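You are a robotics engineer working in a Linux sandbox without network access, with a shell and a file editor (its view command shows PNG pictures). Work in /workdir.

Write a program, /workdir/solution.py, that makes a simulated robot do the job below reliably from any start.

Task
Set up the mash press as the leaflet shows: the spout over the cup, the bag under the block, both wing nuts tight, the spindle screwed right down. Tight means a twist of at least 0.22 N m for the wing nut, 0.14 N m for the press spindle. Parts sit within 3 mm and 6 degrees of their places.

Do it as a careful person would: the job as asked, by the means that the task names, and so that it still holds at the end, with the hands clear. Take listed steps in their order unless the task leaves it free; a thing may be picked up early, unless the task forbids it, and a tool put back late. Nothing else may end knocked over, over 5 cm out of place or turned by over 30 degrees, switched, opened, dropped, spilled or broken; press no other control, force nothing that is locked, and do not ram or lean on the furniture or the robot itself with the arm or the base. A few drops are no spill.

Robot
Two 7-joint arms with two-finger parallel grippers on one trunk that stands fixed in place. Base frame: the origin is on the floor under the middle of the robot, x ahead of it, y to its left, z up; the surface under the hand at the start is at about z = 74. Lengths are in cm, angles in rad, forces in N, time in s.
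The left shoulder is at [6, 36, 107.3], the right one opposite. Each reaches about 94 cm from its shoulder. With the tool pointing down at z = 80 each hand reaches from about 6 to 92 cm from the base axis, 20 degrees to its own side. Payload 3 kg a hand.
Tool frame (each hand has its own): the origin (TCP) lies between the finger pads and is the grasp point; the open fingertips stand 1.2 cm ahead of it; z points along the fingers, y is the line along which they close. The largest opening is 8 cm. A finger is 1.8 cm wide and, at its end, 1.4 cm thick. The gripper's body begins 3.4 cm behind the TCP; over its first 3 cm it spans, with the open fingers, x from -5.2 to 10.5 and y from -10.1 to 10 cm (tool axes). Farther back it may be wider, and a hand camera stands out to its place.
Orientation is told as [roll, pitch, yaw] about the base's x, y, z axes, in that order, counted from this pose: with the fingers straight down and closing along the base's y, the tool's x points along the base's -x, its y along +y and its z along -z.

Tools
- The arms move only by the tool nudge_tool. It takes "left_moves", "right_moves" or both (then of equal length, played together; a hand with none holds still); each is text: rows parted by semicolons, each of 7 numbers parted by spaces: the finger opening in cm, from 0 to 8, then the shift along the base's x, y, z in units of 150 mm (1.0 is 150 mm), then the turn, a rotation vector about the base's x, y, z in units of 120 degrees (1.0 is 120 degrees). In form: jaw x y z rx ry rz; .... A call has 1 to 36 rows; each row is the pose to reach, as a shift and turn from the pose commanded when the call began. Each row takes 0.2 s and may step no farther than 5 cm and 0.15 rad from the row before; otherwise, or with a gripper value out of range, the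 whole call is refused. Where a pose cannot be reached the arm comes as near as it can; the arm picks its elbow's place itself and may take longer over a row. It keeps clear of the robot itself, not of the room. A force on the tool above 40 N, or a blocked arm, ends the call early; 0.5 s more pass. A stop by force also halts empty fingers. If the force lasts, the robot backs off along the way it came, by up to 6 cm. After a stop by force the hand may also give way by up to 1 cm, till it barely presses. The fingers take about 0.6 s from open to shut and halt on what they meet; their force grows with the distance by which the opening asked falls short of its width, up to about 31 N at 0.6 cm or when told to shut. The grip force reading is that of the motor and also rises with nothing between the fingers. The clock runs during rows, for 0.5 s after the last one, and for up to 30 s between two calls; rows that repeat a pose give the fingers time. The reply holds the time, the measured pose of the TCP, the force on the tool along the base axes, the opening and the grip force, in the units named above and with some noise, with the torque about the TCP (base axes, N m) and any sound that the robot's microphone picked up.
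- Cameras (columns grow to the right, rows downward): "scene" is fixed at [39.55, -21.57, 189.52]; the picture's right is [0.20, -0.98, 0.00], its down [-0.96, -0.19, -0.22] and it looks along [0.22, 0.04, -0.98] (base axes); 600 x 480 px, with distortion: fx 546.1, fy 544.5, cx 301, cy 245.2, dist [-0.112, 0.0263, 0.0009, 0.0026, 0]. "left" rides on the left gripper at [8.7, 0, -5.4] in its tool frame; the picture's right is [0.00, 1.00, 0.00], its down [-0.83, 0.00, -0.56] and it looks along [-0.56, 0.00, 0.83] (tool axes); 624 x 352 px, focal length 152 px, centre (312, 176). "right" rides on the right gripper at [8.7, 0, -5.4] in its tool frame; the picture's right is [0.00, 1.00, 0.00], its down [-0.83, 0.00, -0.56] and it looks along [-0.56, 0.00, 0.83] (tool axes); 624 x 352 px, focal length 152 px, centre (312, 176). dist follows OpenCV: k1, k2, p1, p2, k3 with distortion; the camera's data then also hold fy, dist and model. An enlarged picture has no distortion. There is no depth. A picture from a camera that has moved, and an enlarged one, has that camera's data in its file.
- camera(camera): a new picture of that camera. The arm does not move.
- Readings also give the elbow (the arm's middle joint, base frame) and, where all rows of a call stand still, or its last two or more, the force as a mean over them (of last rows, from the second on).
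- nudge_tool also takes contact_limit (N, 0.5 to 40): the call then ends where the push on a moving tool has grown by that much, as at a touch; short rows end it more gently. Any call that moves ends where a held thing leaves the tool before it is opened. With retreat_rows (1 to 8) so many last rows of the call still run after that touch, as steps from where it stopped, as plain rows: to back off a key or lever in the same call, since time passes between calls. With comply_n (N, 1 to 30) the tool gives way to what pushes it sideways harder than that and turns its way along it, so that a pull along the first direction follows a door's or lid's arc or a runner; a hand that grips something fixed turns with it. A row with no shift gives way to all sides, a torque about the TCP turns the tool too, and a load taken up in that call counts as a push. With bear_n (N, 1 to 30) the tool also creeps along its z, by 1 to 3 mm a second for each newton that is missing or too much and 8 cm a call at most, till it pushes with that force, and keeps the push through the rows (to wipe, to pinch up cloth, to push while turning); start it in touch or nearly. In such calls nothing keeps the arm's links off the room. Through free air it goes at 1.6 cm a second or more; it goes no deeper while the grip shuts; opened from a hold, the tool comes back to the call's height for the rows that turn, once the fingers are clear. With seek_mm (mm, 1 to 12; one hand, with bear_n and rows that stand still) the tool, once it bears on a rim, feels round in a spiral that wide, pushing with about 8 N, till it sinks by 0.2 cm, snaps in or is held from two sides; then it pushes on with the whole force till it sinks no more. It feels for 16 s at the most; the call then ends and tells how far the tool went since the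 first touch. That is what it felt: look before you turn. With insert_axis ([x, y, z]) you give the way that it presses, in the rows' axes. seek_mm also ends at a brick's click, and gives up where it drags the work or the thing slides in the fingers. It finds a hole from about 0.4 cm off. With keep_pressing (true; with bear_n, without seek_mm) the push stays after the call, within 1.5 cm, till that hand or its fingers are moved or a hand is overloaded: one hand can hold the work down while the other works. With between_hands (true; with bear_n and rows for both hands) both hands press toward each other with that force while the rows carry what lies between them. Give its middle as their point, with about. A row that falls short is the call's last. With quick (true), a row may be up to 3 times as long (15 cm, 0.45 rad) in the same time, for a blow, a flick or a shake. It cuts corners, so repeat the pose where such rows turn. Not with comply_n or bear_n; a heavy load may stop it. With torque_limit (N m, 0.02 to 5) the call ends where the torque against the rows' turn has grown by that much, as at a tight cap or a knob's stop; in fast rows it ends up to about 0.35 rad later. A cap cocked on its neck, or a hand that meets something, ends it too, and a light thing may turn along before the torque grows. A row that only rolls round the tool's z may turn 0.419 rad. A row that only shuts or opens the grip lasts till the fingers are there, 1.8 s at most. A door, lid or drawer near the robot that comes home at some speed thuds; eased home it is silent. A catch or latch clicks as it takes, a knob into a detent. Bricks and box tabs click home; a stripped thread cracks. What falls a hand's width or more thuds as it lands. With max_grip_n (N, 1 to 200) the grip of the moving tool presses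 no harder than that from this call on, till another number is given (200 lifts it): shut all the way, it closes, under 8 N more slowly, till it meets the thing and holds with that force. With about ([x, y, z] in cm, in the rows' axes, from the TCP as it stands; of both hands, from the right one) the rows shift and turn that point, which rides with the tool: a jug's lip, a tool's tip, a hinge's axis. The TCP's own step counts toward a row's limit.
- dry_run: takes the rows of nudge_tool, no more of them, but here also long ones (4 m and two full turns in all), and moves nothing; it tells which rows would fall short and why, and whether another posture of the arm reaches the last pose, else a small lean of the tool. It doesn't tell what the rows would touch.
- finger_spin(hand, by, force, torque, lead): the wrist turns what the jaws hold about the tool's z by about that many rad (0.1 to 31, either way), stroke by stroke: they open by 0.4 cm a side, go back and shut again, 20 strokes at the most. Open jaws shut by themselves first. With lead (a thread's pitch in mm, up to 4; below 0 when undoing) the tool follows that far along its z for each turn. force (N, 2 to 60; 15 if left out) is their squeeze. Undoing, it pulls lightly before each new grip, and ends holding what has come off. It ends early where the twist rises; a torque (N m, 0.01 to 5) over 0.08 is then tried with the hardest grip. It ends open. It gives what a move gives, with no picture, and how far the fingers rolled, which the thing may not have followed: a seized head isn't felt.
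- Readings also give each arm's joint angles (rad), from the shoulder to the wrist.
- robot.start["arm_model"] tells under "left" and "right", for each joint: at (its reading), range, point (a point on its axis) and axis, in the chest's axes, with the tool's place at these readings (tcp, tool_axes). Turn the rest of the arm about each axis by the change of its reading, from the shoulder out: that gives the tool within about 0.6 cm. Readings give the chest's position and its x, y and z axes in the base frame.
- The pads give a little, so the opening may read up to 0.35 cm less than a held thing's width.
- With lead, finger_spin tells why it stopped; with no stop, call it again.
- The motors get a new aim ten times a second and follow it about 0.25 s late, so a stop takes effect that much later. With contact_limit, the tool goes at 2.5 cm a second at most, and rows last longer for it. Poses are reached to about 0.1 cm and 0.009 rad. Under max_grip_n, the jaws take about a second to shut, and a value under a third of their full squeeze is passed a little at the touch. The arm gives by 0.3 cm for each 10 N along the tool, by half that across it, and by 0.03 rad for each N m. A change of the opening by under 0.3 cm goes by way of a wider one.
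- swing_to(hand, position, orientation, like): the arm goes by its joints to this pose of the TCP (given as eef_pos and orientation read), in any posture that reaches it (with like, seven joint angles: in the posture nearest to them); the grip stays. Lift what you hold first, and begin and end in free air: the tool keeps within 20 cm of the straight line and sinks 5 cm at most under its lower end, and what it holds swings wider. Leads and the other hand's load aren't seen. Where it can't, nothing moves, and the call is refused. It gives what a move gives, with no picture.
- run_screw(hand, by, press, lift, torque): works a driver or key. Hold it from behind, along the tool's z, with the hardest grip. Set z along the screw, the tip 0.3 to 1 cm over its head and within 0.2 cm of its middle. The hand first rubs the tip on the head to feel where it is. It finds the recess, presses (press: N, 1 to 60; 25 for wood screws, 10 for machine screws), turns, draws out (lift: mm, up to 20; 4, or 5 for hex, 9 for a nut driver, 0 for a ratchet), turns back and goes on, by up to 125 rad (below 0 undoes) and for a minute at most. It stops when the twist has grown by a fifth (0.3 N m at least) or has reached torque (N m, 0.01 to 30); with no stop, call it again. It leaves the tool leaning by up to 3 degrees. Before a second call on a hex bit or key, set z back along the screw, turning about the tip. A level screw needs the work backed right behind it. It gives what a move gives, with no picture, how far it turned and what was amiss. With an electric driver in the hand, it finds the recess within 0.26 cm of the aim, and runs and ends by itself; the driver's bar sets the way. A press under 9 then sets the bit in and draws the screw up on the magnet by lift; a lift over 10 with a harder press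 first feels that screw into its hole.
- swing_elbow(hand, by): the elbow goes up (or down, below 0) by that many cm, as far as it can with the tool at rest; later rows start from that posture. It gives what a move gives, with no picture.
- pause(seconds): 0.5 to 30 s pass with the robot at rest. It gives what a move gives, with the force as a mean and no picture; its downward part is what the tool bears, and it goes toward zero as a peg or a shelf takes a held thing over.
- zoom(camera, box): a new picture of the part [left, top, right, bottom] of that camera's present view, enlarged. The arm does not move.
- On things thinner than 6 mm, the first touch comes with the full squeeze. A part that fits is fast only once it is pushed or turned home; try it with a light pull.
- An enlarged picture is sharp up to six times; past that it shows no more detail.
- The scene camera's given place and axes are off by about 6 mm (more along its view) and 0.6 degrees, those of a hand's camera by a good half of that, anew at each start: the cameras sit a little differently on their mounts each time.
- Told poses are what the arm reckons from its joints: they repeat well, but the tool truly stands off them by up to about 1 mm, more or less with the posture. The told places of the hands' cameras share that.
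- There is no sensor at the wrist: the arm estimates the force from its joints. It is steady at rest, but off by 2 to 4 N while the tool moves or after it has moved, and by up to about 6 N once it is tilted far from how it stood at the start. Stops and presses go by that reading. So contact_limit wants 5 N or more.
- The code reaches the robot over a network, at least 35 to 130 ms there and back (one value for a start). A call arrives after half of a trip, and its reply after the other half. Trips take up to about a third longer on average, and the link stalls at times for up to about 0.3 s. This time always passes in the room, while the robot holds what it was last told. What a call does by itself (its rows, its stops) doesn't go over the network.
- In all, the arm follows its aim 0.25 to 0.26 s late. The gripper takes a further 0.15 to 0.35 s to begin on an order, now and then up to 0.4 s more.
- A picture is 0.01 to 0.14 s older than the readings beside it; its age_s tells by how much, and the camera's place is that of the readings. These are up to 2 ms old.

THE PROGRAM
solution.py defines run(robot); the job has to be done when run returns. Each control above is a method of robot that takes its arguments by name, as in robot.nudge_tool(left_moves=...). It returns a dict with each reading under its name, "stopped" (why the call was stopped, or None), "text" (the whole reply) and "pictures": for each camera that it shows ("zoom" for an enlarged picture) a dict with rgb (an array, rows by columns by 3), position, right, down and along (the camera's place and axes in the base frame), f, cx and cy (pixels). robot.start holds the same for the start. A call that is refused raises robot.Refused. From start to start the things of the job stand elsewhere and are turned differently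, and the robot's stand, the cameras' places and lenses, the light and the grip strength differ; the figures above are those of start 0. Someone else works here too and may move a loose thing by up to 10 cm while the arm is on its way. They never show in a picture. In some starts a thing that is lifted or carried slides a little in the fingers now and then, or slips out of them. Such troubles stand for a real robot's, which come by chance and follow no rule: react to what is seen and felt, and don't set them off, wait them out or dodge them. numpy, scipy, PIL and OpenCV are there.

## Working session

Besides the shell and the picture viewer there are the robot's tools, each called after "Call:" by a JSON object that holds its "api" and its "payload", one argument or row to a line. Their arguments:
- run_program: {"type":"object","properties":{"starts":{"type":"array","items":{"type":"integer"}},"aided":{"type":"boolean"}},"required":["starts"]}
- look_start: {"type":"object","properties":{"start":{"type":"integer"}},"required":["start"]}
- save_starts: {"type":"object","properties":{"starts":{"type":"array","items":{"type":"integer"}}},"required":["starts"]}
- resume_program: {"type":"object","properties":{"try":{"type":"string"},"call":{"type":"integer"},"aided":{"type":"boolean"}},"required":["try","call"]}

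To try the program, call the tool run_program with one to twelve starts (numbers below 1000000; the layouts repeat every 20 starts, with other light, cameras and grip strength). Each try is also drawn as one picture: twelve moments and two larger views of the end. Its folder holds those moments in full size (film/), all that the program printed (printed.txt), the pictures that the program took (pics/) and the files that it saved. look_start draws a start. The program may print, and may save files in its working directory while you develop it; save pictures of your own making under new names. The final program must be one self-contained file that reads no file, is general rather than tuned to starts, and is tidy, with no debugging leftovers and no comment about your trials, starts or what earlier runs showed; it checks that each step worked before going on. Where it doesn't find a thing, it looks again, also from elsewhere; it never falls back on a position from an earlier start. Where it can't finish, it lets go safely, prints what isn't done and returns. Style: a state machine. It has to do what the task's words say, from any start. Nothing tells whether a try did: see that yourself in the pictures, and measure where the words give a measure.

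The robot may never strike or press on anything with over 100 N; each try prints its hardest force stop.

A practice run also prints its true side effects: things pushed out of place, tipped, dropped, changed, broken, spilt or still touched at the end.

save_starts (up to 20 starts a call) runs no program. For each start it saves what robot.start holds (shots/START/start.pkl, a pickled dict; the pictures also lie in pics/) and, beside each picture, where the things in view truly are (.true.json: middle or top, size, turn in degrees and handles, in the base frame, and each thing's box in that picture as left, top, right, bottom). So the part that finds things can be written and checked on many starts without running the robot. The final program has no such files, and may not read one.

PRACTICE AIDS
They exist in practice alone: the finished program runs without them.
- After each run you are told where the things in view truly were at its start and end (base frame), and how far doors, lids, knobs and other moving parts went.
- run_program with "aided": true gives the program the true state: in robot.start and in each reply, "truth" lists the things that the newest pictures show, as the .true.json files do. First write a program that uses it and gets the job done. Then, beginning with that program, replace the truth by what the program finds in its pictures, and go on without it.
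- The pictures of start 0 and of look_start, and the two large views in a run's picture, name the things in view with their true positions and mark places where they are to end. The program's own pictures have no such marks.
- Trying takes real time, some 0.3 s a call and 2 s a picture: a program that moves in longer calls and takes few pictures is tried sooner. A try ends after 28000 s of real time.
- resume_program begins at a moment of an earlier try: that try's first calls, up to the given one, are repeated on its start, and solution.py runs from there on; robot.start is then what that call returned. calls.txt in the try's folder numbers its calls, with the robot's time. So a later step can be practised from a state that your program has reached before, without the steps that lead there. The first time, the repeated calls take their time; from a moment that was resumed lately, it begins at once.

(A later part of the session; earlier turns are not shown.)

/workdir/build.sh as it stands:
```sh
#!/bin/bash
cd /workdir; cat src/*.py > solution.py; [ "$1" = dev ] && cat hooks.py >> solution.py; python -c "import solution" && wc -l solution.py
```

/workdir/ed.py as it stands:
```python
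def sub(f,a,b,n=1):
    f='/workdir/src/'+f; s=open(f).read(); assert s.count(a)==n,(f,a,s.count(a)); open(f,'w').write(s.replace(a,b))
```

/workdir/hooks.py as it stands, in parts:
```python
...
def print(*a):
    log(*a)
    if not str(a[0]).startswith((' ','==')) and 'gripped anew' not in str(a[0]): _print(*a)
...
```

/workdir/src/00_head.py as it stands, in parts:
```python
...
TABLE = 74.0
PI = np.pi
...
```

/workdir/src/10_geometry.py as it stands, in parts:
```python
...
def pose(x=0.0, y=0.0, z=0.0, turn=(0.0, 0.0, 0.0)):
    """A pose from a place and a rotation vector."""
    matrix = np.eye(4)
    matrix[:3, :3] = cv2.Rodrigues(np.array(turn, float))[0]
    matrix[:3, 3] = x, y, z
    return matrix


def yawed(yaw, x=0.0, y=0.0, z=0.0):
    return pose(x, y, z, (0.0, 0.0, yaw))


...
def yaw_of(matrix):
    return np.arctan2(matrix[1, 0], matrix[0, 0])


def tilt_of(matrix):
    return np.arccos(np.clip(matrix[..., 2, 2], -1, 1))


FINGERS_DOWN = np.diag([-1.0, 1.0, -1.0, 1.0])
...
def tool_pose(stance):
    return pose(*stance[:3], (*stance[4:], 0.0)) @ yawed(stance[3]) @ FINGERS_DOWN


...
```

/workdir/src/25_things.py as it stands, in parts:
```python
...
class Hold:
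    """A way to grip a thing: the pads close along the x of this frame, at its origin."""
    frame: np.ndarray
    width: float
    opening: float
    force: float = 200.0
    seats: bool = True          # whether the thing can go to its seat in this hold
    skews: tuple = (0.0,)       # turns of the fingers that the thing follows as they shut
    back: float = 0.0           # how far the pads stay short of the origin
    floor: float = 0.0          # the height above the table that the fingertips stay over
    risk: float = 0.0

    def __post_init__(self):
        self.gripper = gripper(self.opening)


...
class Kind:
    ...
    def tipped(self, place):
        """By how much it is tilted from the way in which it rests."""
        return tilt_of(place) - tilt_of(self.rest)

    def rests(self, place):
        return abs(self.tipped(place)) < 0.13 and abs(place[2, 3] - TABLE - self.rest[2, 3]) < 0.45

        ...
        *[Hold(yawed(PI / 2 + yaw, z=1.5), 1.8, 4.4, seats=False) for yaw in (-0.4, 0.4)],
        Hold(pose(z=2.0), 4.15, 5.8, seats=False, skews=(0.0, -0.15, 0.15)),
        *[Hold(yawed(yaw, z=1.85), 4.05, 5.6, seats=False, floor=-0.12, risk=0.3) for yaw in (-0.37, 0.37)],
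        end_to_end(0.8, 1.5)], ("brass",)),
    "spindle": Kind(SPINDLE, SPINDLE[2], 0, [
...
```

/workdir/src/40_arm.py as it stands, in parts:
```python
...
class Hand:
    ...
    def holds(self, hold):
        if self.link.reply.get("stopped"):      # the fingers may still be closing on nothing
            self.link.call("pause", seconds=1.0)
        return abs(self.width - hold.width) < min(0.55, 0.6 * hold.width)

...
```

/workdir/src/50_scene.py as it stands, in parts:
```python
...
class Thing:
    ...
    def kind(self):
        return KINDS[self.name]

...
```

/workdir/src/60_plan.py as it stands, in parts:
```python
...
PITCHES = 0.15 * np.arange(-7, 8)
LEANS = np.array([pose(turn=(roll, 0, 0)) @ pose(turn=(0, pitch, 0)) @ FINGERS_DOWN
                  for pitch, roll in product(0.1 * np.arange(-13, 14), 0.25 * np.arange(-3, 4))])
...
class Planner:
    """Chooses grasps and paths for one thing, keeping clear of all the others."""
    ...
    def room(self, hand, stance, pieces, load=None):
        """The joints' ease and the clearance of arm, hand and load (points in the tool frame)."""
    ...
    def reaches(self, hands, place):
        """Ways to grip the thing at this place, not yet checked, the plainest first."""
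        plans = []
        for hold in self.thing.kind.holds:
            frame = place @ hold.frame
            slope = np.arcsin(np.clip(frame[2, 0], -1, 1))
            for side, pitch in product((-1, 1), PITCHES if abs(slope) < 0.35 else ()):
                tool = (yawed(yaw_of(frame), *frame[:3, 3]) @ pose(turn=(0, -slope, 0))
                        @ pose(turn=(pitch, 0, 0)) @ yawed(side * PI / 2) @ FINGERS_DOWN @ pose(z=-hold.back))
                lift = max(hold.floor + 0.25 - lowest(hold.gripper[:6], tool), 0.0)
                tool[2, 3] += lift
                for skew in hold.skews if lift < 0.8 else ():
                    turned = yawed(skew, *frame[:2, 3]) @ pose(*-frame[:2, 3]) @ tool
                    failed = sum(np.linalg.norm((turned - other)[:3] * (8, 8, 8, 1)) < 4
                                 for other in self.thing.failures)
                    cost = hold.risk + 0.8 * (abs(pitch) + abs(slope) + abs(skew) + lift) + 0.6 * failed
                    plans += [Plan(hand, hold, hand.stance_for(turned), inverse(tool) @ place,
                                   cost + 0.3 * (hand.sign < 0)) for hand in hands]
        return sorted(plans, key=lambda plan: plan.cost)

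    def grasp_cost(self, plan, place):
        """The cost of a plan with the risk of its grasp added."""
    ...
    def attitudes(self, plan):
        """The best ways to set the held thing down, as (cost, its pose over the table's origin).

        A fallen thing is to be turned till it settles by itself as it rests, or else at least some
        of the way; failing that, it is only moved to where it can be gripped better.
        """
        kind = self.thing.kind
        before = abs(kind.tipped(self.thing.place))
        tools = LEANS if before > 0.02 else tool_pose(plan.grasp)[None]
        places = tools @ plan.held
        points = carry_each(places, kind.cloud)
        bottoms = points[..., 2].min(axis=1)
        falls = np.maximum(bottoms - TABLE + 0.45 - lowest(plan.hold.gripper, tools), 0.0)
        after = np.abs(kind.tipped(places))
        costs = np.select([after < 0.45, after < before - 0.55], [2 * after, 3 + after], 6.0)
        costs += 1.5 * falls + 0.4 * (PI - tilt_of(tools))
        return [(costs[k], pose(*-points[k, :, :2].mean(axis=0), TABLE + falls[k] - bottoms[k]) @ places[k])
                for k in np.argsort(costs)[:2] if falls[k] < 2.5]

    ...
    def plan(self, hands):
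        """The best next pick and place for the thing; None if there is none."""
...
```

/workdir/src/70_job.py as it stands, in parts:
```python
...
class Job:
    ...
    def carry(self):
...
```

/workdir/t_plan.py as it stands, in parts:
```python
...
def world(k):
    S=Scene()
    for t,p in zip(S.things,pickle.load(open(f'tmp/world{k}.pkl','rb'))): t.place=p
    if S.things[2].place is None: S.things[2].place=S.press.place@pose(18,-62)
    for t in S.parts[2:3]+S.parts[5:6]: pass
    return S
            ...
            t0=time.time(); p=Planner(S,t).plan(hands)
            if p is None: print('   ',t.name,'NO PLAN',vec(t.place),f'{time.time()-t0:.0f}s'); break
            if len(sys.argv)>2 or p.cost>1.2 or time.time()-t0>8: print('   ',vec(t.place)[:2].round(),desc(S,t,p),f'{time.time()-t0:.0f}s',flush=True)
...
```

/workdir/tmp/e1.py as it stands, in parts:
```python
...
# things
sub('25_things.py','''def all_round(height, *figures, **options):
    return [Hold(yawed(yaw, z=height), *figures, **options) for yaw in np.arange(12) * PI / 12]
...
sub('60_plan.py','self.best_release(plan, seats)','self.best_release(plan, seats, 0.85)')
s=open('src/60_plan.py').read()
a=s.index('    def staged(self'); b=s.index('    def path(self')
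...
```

View /workdir/tmp/v.png

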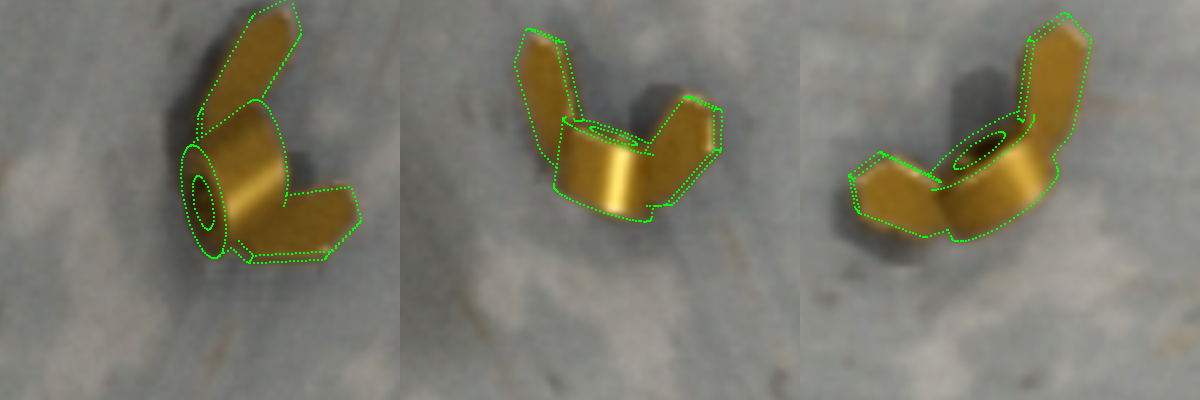

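```bash
cd /workdir; cat > tmp/e4.py <<'EOF'
from ed import sub
sub('25_things.py','''        Hold(pose(z=2.0), 4.15, 5.8, seats=False, skews=(0.0, -0.15, 0.15)),
        *[Hold(yawed(yaw, z=1.85), 4.05, 5.6, seats=False, floor=-0.12, risk=0.3) for yaw in (-0.37, 0.37)],
''','''        Hold(pose(z=1.9), 4.1, 5.8, seats=False, skews=(0.0, -0.15, 0.15), floor=-0.12, level=True),
''')
sub('25_things.py','''    risk: float = 0.0
''','''    level: bool = False         # whether the pads close level although the frame slopes
    risk: float = 0.0
''')
s=open('src/60_plan.py').read()
a=s.index('            slope = np.arcsin'); b=s.index('                lift = max')
s=s[:a]+'''            slope = 0.0 if hold.level else np.arcsin(np.clip(frame[2, 0], -1, 1))
            for side, pitch in product((-1, 1), PITCHES if abs(frame[2, 0]) < 0.48 else ()):
                tool = (yawed(yaw_of(frame), *frame[:3, 3]) @ pose(turn=(0, -slope, 0))
                        @ pose(turn=(pitch, 0, 0)) @ yawed(side * PI / 2) @ FINGERS_DOWN @ pose(z=-hold.back))
'''+s[b:]
s=s.replace('if lift < 0.8 else','if lift < 0.85 else')
open('src/60_plan.py','w').write(s)
EOF
PYTHONPATH=. python3 tmp/e4.py; cat > t_v.py <<'EOF'
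from t_plan import *
# planner on synthetic fallen poses
S=world(1); rng=np.random.default_rng(0)
V={'cup':[(1.65,0),(PI,0)],'barrel':[(PI/2,0),(PI,0)],'bag':[(PI/2,0),(PI,0)],'block':[(PI/2,0),(2.45,0),(PI,0)],'beam':[(PI/2,PI/2),(3.05,0)],'nut':[(PI/2,.37),(PI,0)],'spindle':[(PI,0)],'pan':[(PI,0),(.4,1)]}
for t in S.parts:
    if t.name not in V: continue
    old=t.place
    for tilt,spin in V.pop(t.name):
      for yaw in rng.uniform(0,7,2):
        p=yawed(yaw,54,-32)@pose(turn=(tilt,0,0))@yawed(spin); p[2,3]+=TABLE-carry(p,t.kind.cloud)[:,2].min(); t.place=p
        t0=time.time(); p=Planner(S,t).plan(hands)
        print(t.name,tilt,p and f"{p.hand.side} hold {t.kind.holds.index(p.hold)} cost {p.cost:.1f} grasp {p.grasp} release {p.release} tipped>{t.kind.tipped(tool_pose(p.release)@p.held):.2f} fall {carry(tool_pose(p.release)@p.held,t.kind.cloud)[:,2].min()-TABLE:.1f}",f'{time.time()-t0:.0f}s',flush=True)
    t.place=old
EOF
timeout 560 python3 -u t_v.py
```

```text
cup 1.65 left hold 13 cost 4.0 grasp [ 52.55 -31.62  76.86  -0.21  -0.36  -0.37] release [44.06 -6.26 76.16 -1.05  0.78  0.45] tipped>0.30 fall 0.0 1s
cup 1.65 right hold 0 cost 4.9 grasp [ 56.56 -31.16  76.46   0.32  -0.     0.  ] release [42.89 -6.   77.16  3.14  0.    0.6 ] tipped>1.05 fall 0.0 1s
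cup 3.141592653589793 right hold 14 cost 6.6 grasp [ 54.   -32.    76.1    1.33   0.15  -0.04] release [43.96 -6.06 77.05  1.05 -0.87  0.5 ] tipped>1.99 fall -0.0 2s
cup 3.141592653589793 right hold 13 cost 6.6 grasp [ 54.   -32.    76.1    1.42   0.15  -0.02] release [43.96 -6.06 77.04  1.05 -0.87  0.5 ] tipped>1.99 fall -0.0 2s
pan 3.141592653589793 None 0s
pan 3.141592653589793 None 0s
pan 0.4 right hold 5 cost 0.7 grasp [ 55.97 -27.04  78.41  -0.51  -0.06  -0.14] release [49.63 12.77 76.07  1.05 -0.17  0.1 ] tipped>0.05 fall -0.0 1s
pan 0.4 right hold 5 cost 1.1 grasp [ 51.53 -27.27  78.41   0.35   0.02   0.01] release [49.65 12.81 75.91  1.05 -0.35  0.2 ] tipped>0.00 fall 0.1 2s
barrel 1.5707963267948966 right hold 12 cost 3.6 grasp [ 51.66 -29.01  78.1   -0.91  -0.     0.  ] release [ 44.22 -16.38  78.76  -1.05   1.13   0.65] tipped>0.27 fall -0.0 1s
barrel 1.5707963267948966 right hold 23 cost 3.9 grasp [ 55.16 -35.72  78.07   1.81   0.08   0.29] release [ 44.26 -16.45  78.44  -1.05   1.13   0.65] tipped>0.12 fall 0.1 1s
barrel 3.141592653589793 right hold 23 cost 7.5 grasp [ 54.   -32.    77.4    1.26  -0.     0.  ] release [ 44.08 -16.05  78.47  -0.35   0.7    0.99] tipped>1.93 fall -0.0 2s
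barrel 3.141592653589793 right hold 13 cost 7.5 grasp [ 54.   -32.    77.4    1.33  -0.     0.  ] release [ 44.08 -16.05  78.47  -0.35   0.7    0.99] tipped>1.93 fall -0.0 2s
bag 1.5707963267948966 right hold 0 cost 3.6 grasp [ 52.78 -36.23  76.85   1.29   0.14  -0.04] release [ 43.89 -15.8   78.65  -1.05   1.13   0.65] tipped>0.12 fall -0.0 1s
bag 1.5707963267948966 right hold 11 cost 4.2 grasp [ 55.02 -36.28  76.87   1.79   0.09   0.29] release [ 43.9  -15.81  78.65  -1.05   1.13   0.65] tipped>0.12 fall -0.0 1s
bag 3.141592653589793 right hold 19 cost 6.8 grasp [ 54.01 -32.04  76.4    1.7    0.15   0.02] release [ 43.84 -16.11  77.33   0.39  -0.64   0.79] tipped>1.98 fall -0.0 1s
bag 3.141592653589793 right hold 17 cost 7.0 grasp [ 54.   -32.    76.4    1.49  -0.     0.  ] release [ 43.91 -16.15  77.36   1.05  -0.95   0.55] tipped>2.04 fall 0.0 1s
block 1.5707963267948966 right hold 12 cost 2.7 grasp [ 53.65 -33.42  77.49   1.33   0.15  -0.04] release [ 44.2  -15.65  76.77   1.05  -0.87   0.5 ] tipped>0.42 fall 0.0 1s
block 1.5707963267948966 left hold 12 cost 2.6 grasp [ 53.05 -30.75  77.46  -0.92  -0.36  -0.27] release [ 43.83 -16.3   76.29  -2.09   0.78  -0.45] tipped>0.22 fall -0.0 1s
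block 2.45 right hold 13 cost 6.2 grasp [ 54.79 -31.61  76.99   0.32   0.16   0.05] release [ 60.19 -46.33  77.53   2.09   0.52   0.3 ] tipped>1.87 fall -0.0 0s
block 2.45 right hold 12 cost 5.9 grasp [ 54.17 -31.06  76.99   1.39  -0.15   0.03] release [ 60.2  -46.34  77.51   2.09   0.52   0.3 ] tipped>1.70 fall -0.0 1s
block 3.141592653589793 right hold 13 cost 6.9 grasp [ 54.   -32.06  76.6    1.51   0.15  -0.01] release [ 44.26 -15.55  77.37   1.05  -0.95   0.55] tipped>1.89 fall -0.0 1s
block 3.141592653589793 right hold 15 cost 6.9 grasp [ 54.01 -32.06  76.6    1.66   0.15   0.01] release [ 44.26 -15.55  77.37   1.05  -0.95   0.55] tipped>1.89 fall -0.0 1s
beam 1.5707963267948966 right hold 7 cost 5.4 grasp [ 52.89 -37.98  76.4    1.55  -0.     0.  ] release [ 50.09 -44.34  79.73   0.64   0.46   0.65] tipped>0.82 fall 0.0 0s
beam 1.5707963267948966 right hold 7 cost 5.4 grasp [ 51.93 -37.72  76.4    1.39  -0.     0.  ] release [ 50.09 -44.34  79.73   0.64   0.46   0.65] tipped>0.82 fall 0.0 1s
beam 3.05 right hold 0 cost 7.0 grasp [ 53.87 -31.94  75.57  -0.4   -0.06  -0.14] release [ 53.92 -39.96  83.84  -0.52   0.65   1.13] tipped>1.60 fall -0.0 1s
beam 3.05 right hold 0 cost 7.4 grasp [ 54.06 -31.87  75.45   1.11  -0.     0.  ] release [ 53.91 -39.81  83.38   2.48   1.23   0.51] tipped>1.73 fall 0.0 1s
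nut 1.5707963267948966 right hold 4 cost 7.6 grasp [ 54.51 -32.61  75.45   0.7   -0.     0.  ] release [ 51.77 -50.15  75.9    1.57   0.3   -0.  ] tipped>1.57 fall 0.0 0s
nut 1.5707963267948966 right hold 4 cost 7.6 grasp [ 54.44 -32.67  75.45   0.58  -0.     0.  ] release [ 51.77 -50.15  75.9    1.57   0.3   -0.  ] tipped>1.57 fall 0.0 0s
nut 3.141592653589793 right hold 2 cost 7.2 grasp [ 54.   -32.    75.45   1.26  -0.     0.  ] release [ 52.09 -50.05  76.31  -0.52   0.45   0.78] tipped>2.24 fall -0.0 0s
nut 3.141592653589793 right hold 0 cost 7.1 grasp [ 54.   -32.    75.45   1.41  -0.     0.  ] release [ 52.09 -50.05  76.43  -0.52   0.45   0.78] tipped>2.24 fall 0.0 0s
spindle 3.141592653589793 right hold 5 cost 2.9 grasp [ 54.   -32.    81.78   2.95   0.12   0.59] release [ 41.74 -12.09  76.91   2.09  -0.78  -0.45] tipped>0.25 fall -0.0 5s
spindle 3.141592653589793 right hold 5 cost 3.3 grasp [ 54.   -32.    81.78   0.85   0.11  -0.1 ] release [ 41.79 -12.17  78.02   2.09  -1.04  -0.6 ] tipped>0.40 fall -0.0 5s
```

```bash
cd /workdir; cat > tmp/e5.py <<'EOF'
from ed import sub
sub('60_plan.py','''        costs = np.select([after < 0.45, after < before - 0.55], [2 * after, 3 + after], 6.0)
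        costs += 1.5 * falls + 0.4 * (PI - tilt_of(tools))
''','''        costs = 3 * after + 1.5 * (after > 0.45) + 1.5 * falls + (PI - tilt_of(tools)) ** 2
''')
sub('60_plan.py','''        before = abs(kind.tipped(self.thing.place))
        tools = LEANS if before > 0.02 else tool_pose(plan.grasp)[None]
''','''        tools = tool_pose(plan.grasp)[None] if kind.rests(self.thing.place) else LEANS
''')
EOF
PYTHONPATH=. python3 tmp/e5.py; cat > t_v2.py <<'EOF'
from t_plan import *
S=world(1); t=S.parts[6]
for o in S.parts:
    if o is not t: o.place=None
p=yawed(.7,52,-40)@pose(turn=(PI/2,0,0))@yawed(.37); p[2,3]+=TABLE-carry(p,t.kind.cloud)[:,2].min(); t.place=p
P=Planner(S,t)
for p in P.reaches(hands[:1],t.place):
    if t.kind.holds.index(p.hold)==3: print(p.grasp,round(p.cost,2),P.grasp_cost(p,t.place),P.room(p.hand,p.grasp,p.hold.gripper),[round(c,1) for c,_ in P.attitudes(p)])
print(t.place@t.kind.holds[3].frame)
EOF
python3 t_v2.py
```

```text
[ 53.22 -41.45  75.33  -0.87  -0.     0.  ] 0.31 0.3282965480585682 (np.float64(0.6316168934535233), np.float64(2.0)) [np.float64(5.0), np.float64(5.2)]
[ 53.22 -41.45  75.33   2.27  -0.     0.  ] 0.31 0.3449045118916434 (np.float64(0.6316168934535229), np.float64(2.0)) [np.float64(4.3), np.float64(4.5)]
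[ 53.22 -41.45  75.33  -1.02  -0.     0.  ] 0.43 0.4512965480585683 (np.float64(0.6316168934535233), np.float64(2.0)) [np.float64(5.0), np.float64(5.2)]
[ 53.22 -41.45  75.33  -0.72  -0.     0.  ] 0.43 0.4452965480585683 (np.float64(0.6316168934535233), np.float64(2.0)) [np.float64(5.0), np.float64(5.2)]
[ 53.22 -41.45  75.33   2.12  -0.     0.  ] 0.43 0.46190451189164344 (np.float64(0.6316168934535233), np.float64(2.0)) [np.float64(4.3), np.float64(4.5)]
[ 53.22 -41.45  75.33   2.42  -0.     0.  ] 0.43 0.46790451189164345 (np.float64(0.6316168934535233), np.float64(2.0)) [np.float64(4.3), np.float64(4.5)]
[ 53.22 -41.45  75.45  -0.87  -0.11  -0.1 ] 0.52 0.6717231939318261 (np.float64(0.415592696217565), np.float64(2.0)) [np.float64(5.4), np.float64(5.7)]
[ 53.22 -41.45  75.45  -0.87   0.11   0.1 ] 0.52 0.5451122382581737 (np.float64(0.8206237171415354), np.float64(2.0)) [np.float64(4.5), np.float64(4.7)]
[ 53.22 -41.45  75.45   2.27  -0.11  -0.1 ] 0.52 0.6883311577649013 (np.float64(0.415592696217565), np.float64(2.0)) [np.float64(4.8), np.float64(4.9)]
[ 53.22 -41.45  75.45   2.27   0.11   0.1 ] 0.52 0.5617202020912488 (np.float64(0.8206237171415354), np.float64(2.0)) [np.float64(2.9), np.float64(3.8)]
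[ 53.22 -41.45  75.45  -1.02  -0.13  -0.08] 0.64 0.7749281815756931 (np.float64(0.4287893711216536), np.float64(2.0)) [np.float64(5.4), np.float64(5.7)]
[ 53.22 -41.45  75.45  -0.72  -0.1   -0.11] 0.64 0.777336956533753 (np.float64(0.42318352114961366), np.float64(2.0)) [np.float64(5.4), np.float64(5.7)]
[ 53.22 -41.45  75.45  -1.02   0.13   0.08] 0.64 0.6681122382581736 (np.float64(0.8025745947741965), np.float64(2.0)) [np.float64(4.5), np.float64(4.7)]
[ 53.22 -41.45  75.45  -0.72   0.1    0.11] 0.64 0.6621122382581736 (np.float64(0.8358068683645212), np.float64(2.0)) [np.float64(4.5), np.float64(4.7)]
[ 53.22 -41.45  75.45   2.12  -0.13  -0.08] 0.64 0.7855361454087683 (np.float64(0.4287893711216536), np.float64(2.0)) [np.float64(4.8), np.float64(4.9)]
[ 53.22 -41.45  75.45   2.42  -0.1   -0.11] 0.64 0.7999449203668282 (np.float64(0.42318352114961366), np.float64(2.0)) [np.float64(4.8), np.float64(4.9)]
[ 53.22 -41.45  75.45   2.12   0.13   0.08] 0.64 0.6787202020912487 (np.float64(0.8025745947741965), np.float64(2.0)) [np.float64(2.9), np.float64(3.8)]
[ 53.22 -41.45  75.45   2.42   0.1    0.11] 0.64 0.6847202020912487 (np.float64(0.8144642582375679), np.float64(2.0)) [np.float64(2.9), np.float64(3.8)]
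[ 53.22 -41.45  75.54  -0.87  -0.23  -0.19] 0.72 inf (-1.0, -1.0) [np.float64(5.9), np.float64(6.3)]
[ 53.22 -41.45  75.54  -0.87   0.23   0.19] 0.72 0.7381941264153244 (np.float64(0.768830769765219), np.float64(2.0)) [np.float64(4.1), np.float64(4.3)]
[ 53.22 -41.45  75.54   2.27  -0.23  -0.19] 0.72 inf (-1.0, -1.0) [np.float64(5.2), np.float64(5.4)]
[ 53.22 -41.45  75.54   2.27   0.23   0.19] 0.72 0.7548020902483996 (np.float64(0.768830769765219), np.float64(2.0)) [np.float64(1.9), np.float64(2.6)]
[ 53.22 -41.45  75.54  -1.02  -0.26  -0.16] 0.84 inf (-1.0, -1.0) [np.float64(5.9), np.float64(6.3)]
[ 53.22 -41.45  75.54  -0.72  -0.2   -0.23] 0.84 inf (-1.0, -1.0) [np.float64(5.9), np.float64(6.3)]
[ 53.22 -41.45  75.54  -1.02   0.26   0.16] 0.84 0.8611941264153246 (np.float64(0.6964962005454003), np.float64(2.0)) [np.float64(4.1), np.float64(4.3)]
[ 53.22 -41.45  75.54  -0.72   0.2    0.23] 0.84 0.8551941264153246 (np.float64(0.8381397328189146), np.float64(2.0)) [np.float64(4.1), np.float64(4.3)]
[ 53.22 -41.45  75.54   2.12  -0.26  -0.16] 0.84 inf (-1.0, -1.0) [np.float64(5.2), np.float64(5.4)]
[ 53.22 -41.45  75.54   2.42  -0.2   -0.23] 0.84 inf (-1.0, -1.0) [np.float64(5.2), np.float64(5.4)]
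[ 53.22 -41.45  75.54   2.12   0.26   0.16] 0.84 0.8718020902483997 (np.float64(0.6964962005454003), np.float64(2.0)) [np.float64(1.9), np.float64(2.6)]
[ 53.22 -41.45  75.54   2.42   0.2    0.23] 0.84 0.8778020902483997 (np.float64(0.7346924327168871), np.float64(2.0)) [np.float64(1.9), np.float64(2.6)]
[ 53.22 -41.45  75.6   -0.87  -0.34  -0.29] 0.88 inf (-1.0, -1.0) [np.float64(6.7), np.float64(7.0)]
[ 53.22 -41.45  75.6   -0.87   0.34   0.29] 0.88 0.9059009508772335 (np.float64(0.7231959684553537), np.float64(2.0)) [np.float64(3.6), np.float64(3.8)]
[ 53.22 -41.45  75.6    2.27  -0.34  -0.29] 0.88 inf (-1.0, -1.0) [np.float64(5.7), np.float64(5.8)]
[ 53.22 -41.45  75.6    2.27   0.34   0.29] 0.88 0.9225089147103087 (np.float64(0.7231959684553535), np.float64(2.0)) [np.float64(1.5), np.float64(1.6)]
[ 53.22 -41.45  75.6   -1.02  -0.38  -0.24] 1.0 inf (-1.0, -1.0) [np.float64(6.7), np.float64(7.0)]
[ 53.22 -41.45  75.6   -0.72  -0.3   -0.34] 1.0 inf (-1.0, -1.0) [np.float64(6.7), np.float64(7.0)]
[ 53.22 -41.45  75.6   -1.02   0.38   0.24] 1.0 1.0289009508772333 (np.float64(0.6388101321384696), np.float64(2.0)) [np.float64(3.6), np.float64(3.8)]
[ 53.22 -41.45  75.6   -0.72   0.3    0.34] 1.0 1.0229009508772333 (np.float64(0.8030764853792496), np.float64(2.0)) [np.float64(3.6), np.float64(3.8)]
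[ 53.22 -41.45  75.6    2.12  -0.38  -0.24] 1.0 inf (-1.0, -1.0) [np.float64(5.7), np.float64(5.8)]
[ 53.22 -41.45  75.6    2.42  -0.3   -0.34] 1.0 inf (-1.0, -1.0) [np.float64(5.7), np.float64(5.8)]
[ 53.22 -41.45  75.6    2.12   0.38   0.24] 1.0 1.0395089147103085 (np.float64(0.6388101321384696), np.float64(2.0)) [np.float64(1.5), np.float64(1.6)]
[ 53.22 -41.45  75.6    2.42   0.3    0.34] 1.0 1.0455089147103085 (np.float64(0.6898479053794091), np.float64(2.0)) [np.float64(1.5), np.float64(1.6)]
[ 53.22 -41.45  75.63  -0.87  -0.46  -0.39] 1.02 inf (-1.0, -1.0) [np.float64(7.3), np.float64(7.4)]
[ 53.22 -41.45  75.63  -0.87   0.46   0.39] 1.02 1.047161319216296 (np.float64(0.6952332843228458), np.float64(2.0)) [np.float64(2.3), np.float64(2.9)]
[ 53.22 -41.45  75.63   2.27  -0.46  -0.39] 1.02 inf (-1.0, -1.0) [np.float64(6.2), np.float64(6.3)]
[ 53.22 -41.45  75.63   2.27   0.46   0.39] 1.02 inf (-1.0, -1.0) [np.float64(1.2), np.float64(1.2)]
[ 53.22 -41.45  75.62  -0.87  -0.57  -0.48] 1.14 inf (-1.0, -1.0) [np.float64(7.7), np.float64(7.9)]
[ 53.22 -41.45  75.62  -0.87   0.57   0.48] 1.14 1.1614977693942417 (np.float64(0.6744793339677466), np.float64(2.0)) [np.float64(1.2), np.float64(1.4)]
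[ 53.22 -41.45  75.62   2.27  -0.57  -0.48] 1.14 inf (-1.0, -1.0) [np.float64(7.0), np.float64(7.0)]
[ 53.22 -41.45  75.62   2.27   0.57   0.48] 1.14 inf (-1.0, -1.0) [np.float64(0.7), np.float64(0.9)]
[ 53.22 -41.45  75.63  -1.02  -0.51  -0.31] 1.14 inf (-1.0, -1.0) [np.float64(7.3), np.float64(7.4)]
[ 53.22 -41.45  75.63  -0.72  -0.4   -0.45] 1.14 inf (-1.0, -1.0) [np.float64(7.3), np.float64(7.4)]
[ 53.22 -41.45  75.63  -1.02   0.51   0.31] 1.14 1.1701613192162958 (np.float64(0.6042306792324452), np.float64(2.0)) [np.float64(2.3), np.float64(2.9)]
[ 53.22 -41.45  75.63  -0.72   0.4    0.45] 1.14 1.1641613192162958 (np.float64(0.7811255127358188), np.float64(2.0)) [np.float64(2.3), np.float64(2.9)]
[ 53.22 -41.45  75.63   2.12  -0.51  -0.31] 1.14 inf (-1.0, -1.0) [np.float64(6.2), np.float64(6.3)]
[ 53.22 -41.45  75.63   2.42  -0.4   -0.45] 1.14 inf (-1.0, -1.0) [np.float64(6.2), np.float64(6.3)]
[ 53.22 -41.45  75.63   2.12   0.51   0.31] 1.14 inf (-1.0, -1.0) [np.float64(1.2), np.float64(1.2)]
[ 53.22 -41.45  75.63   2.42   0.4    0.45] 1.14 inf (-1.0, -1.0) [np.float64(1.2), np.float64(1.2)]
[ 53.22 -41.45  75.58  -0.87  -0.69  -0.58] 1.23 inf (-1.0, -1.0) [np.float64(8.3), np.float64(8.5)]
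[ 53.22 -41.45  75.58  -0.87   0.69   0.58] 1.23 inf (-1.0, -1.0) [np.float64(0.8), np.float64(1.0)]
[ 53.22 -41.45  75.58   2.27  -0.69  -0.58] 1.23 inf (-1.0, -1.0) [np.float64(7.7), np.float64(7.9)]
[ 53.22 -41.45  75.58   2.27   0.69   0.58] 1.23 inf (-1.0, -1.0) [np.float64(0.6), np.float64(0.6)]
[ 53.22 -41.45  75.62  -1.02  -0.64  -0.39] 1.26 inf (-1.0, -1.0) [np.float64(7.7), np.float64(7.9)]
[ 53.22 -41.45  75.62  -0.72  -0.49  -0.56] 1.26 inf (-1.0, -1.0) [np.float64(7.7), np.float64(7.9)]
[ 53.22 -41.45  75.62  -1.02   0.64   0.39] 1.26 1.2844977693942417 (np.float64(0.5797252992405033), np.float64(2.0)) [np.float64(1.2), np.float64(1.4)]
[ 53.22 -41.45  75.62  -0.72   0.49   0.56] 1.26 1.2784977693942416 (np.float64(0.7641490833640205), np.float64(2.0)) [np.float64(1.2), np.float64(1.4)]
[ 53.22 -41.45  75.62   2.12  -0.64  -0.39] 1.26 inf (-1.0, -1.0) [np.float64(7.0), np.float64(7.0)]
[ 53.22 -41.45  75.62   2.42  -0.49  -0.56] 1.26 inf (-1.0, -1.0) [np.float64(7.0), np.float64(7.0)]
[ 53.22 -41.45  75.62   2.12   0.64   0.39] 1.26 inf (-1.0, -1.0) [np.float64(0.7), np.float64(0.9)]
[ 53.22 -41.45  75.62   2.42   0.49   0.56] 1.26 inf (-1.0, -1.0) [np.float64(0.7), np.float64(0.9)]
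[ 53.22 -41.45  75.51  -0.87  -0.8   -0.68] 1.29 inf (-1.0, -1.0) [np.float64(8.9), np.float64(9.1)]
[ 53.22 -41.45  75.51  -0.87   0.8    0.68] 1.29 inf (-1.0, -1.0) [np.float64(0.3), np.float64(0.5)]
[ 53.22 -41.45  75.51   2.27  -0.8   -0.68] 1.29 inf (-1.0, -1.0) [np.float64(8.3), np.float64(8.5)]
[ 53.22 -41.45  75.51   2.27   0.8    0.68] 1.29 inf (-1.0, -1.0) [np.float64(0.3), np.float64(0.5)]
[ 53.22 -41.45  75.58  -1.02  -0.77  -0.47] 1.35 inf (-1.0, -1.0) [np.float64(8.3), np.float64(8.5)]
[ 53.22 -41.45  75.58  -0.72  -0.59  -0.68] 1.35 inf (-1.0, -1.0) [np.float64(8.3), np.float64(8.5)]
[ 53.22 -41.45  75.58  -1.02   0.77   0.47] 1.35 inf (-1.0, -1.0) [np.float64(0.8), np.float64(1.0)]
[ 53.22 -41.45  75.58  -0.72   0.59   0.68] 1.35 inf (-1.0, -1.0) [np.float64(0.8), np.float64(1.0)]
[ 53.22 -41.45  75.58   2.12  -0.77  -0.47] 1.35 inf (-1.0, -1.0) [np.float64(7.7), np.float64(7.9)]
[ 53.22 -41.45  75.58   2.42  -0.59  -0.68] 1.35 inf (-1.0, -1.0) [np.float64(7.7), np.float64(7.9)]
[ 53.22 -41.45  75.58   2.12   0.77   0.47] 1.35 inf (-1.0, -1.0) [np.float64(0.6), np.float64(0.6)]
[ 53.22 -41.45  75.58   2.42   0.59   0.68] 1.35 inf (-1.0, -1.0) [np.float64(0.6), np.float64(0.6)]
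[ 53.22 -41.45  75.51  -1.02  -0.9   -0.55] 1.41 inf (-1.0, -1.0) [np.float64(8.9), np.float64(9.1)]
[ 53.22 -41.45  75.51  -0.72  -0.69  -0.79] 1.41 inf (-1.0, -1.0) [np.float64(8.9), np.float64(9.1)]
[ 53.22 -41.45  75.51  -1.02   0.9    0.55] 1.41 inf (-1.0, -1.0) [np.float64(0.3), np.float64(0.5)]
[ 53.22 -41.45  75.51  -0.72   0.69   0.79] 1.41 inf (-1.0, -1.0) [np.float64(0.3), np.float64(0.5)]
[ 53.22 -41.45  75.51   2.12  -0.9   -0.55] 1.41 inf (-1.0, -1.0) [np.float64(8.3), np.float64(8.5)]
[ 53.22 -41.45  75.51   2.42  -0.69  -0.79] 1.41 inf (-1.0, -1.0) [np.float64(8.3), np.float64(8.5)]
[ 53.22 -41.45  75.51   2.12   0.9    0.55] 1.41 inf (-1.0, -1.0) [np.float64(0.3), np.float64(0.5)]
[ 53.22 -41.45  75.51   2.42   0.69   0.79] 1.41 inf (-1.0, -1.0) [np.float64(0.3), np.float64(0.5)]
[[  0.71  -0.28   0.64  53.22]
 [  0.6   -0.23  -0.76 -41.45]
 [  0.36   0.93   0.    74.95]
 [  0.     0.     0.     1.  ]]
```

```bash
cd /workdir; cat > dev.json <<'EOF'
{"20":{"mess":[6,3,0,7]},"21":{"mess":[7,5,4,3]},"22":{"mess":[2,6,3,5]},"23":{"mess":[0,4,7,2]},"24":{"mess":[3,6,5,0]},"25":{"mess":[6,7,4,2]}}
EOF
./build.sh dev
```

```text
1900 solution.py
```

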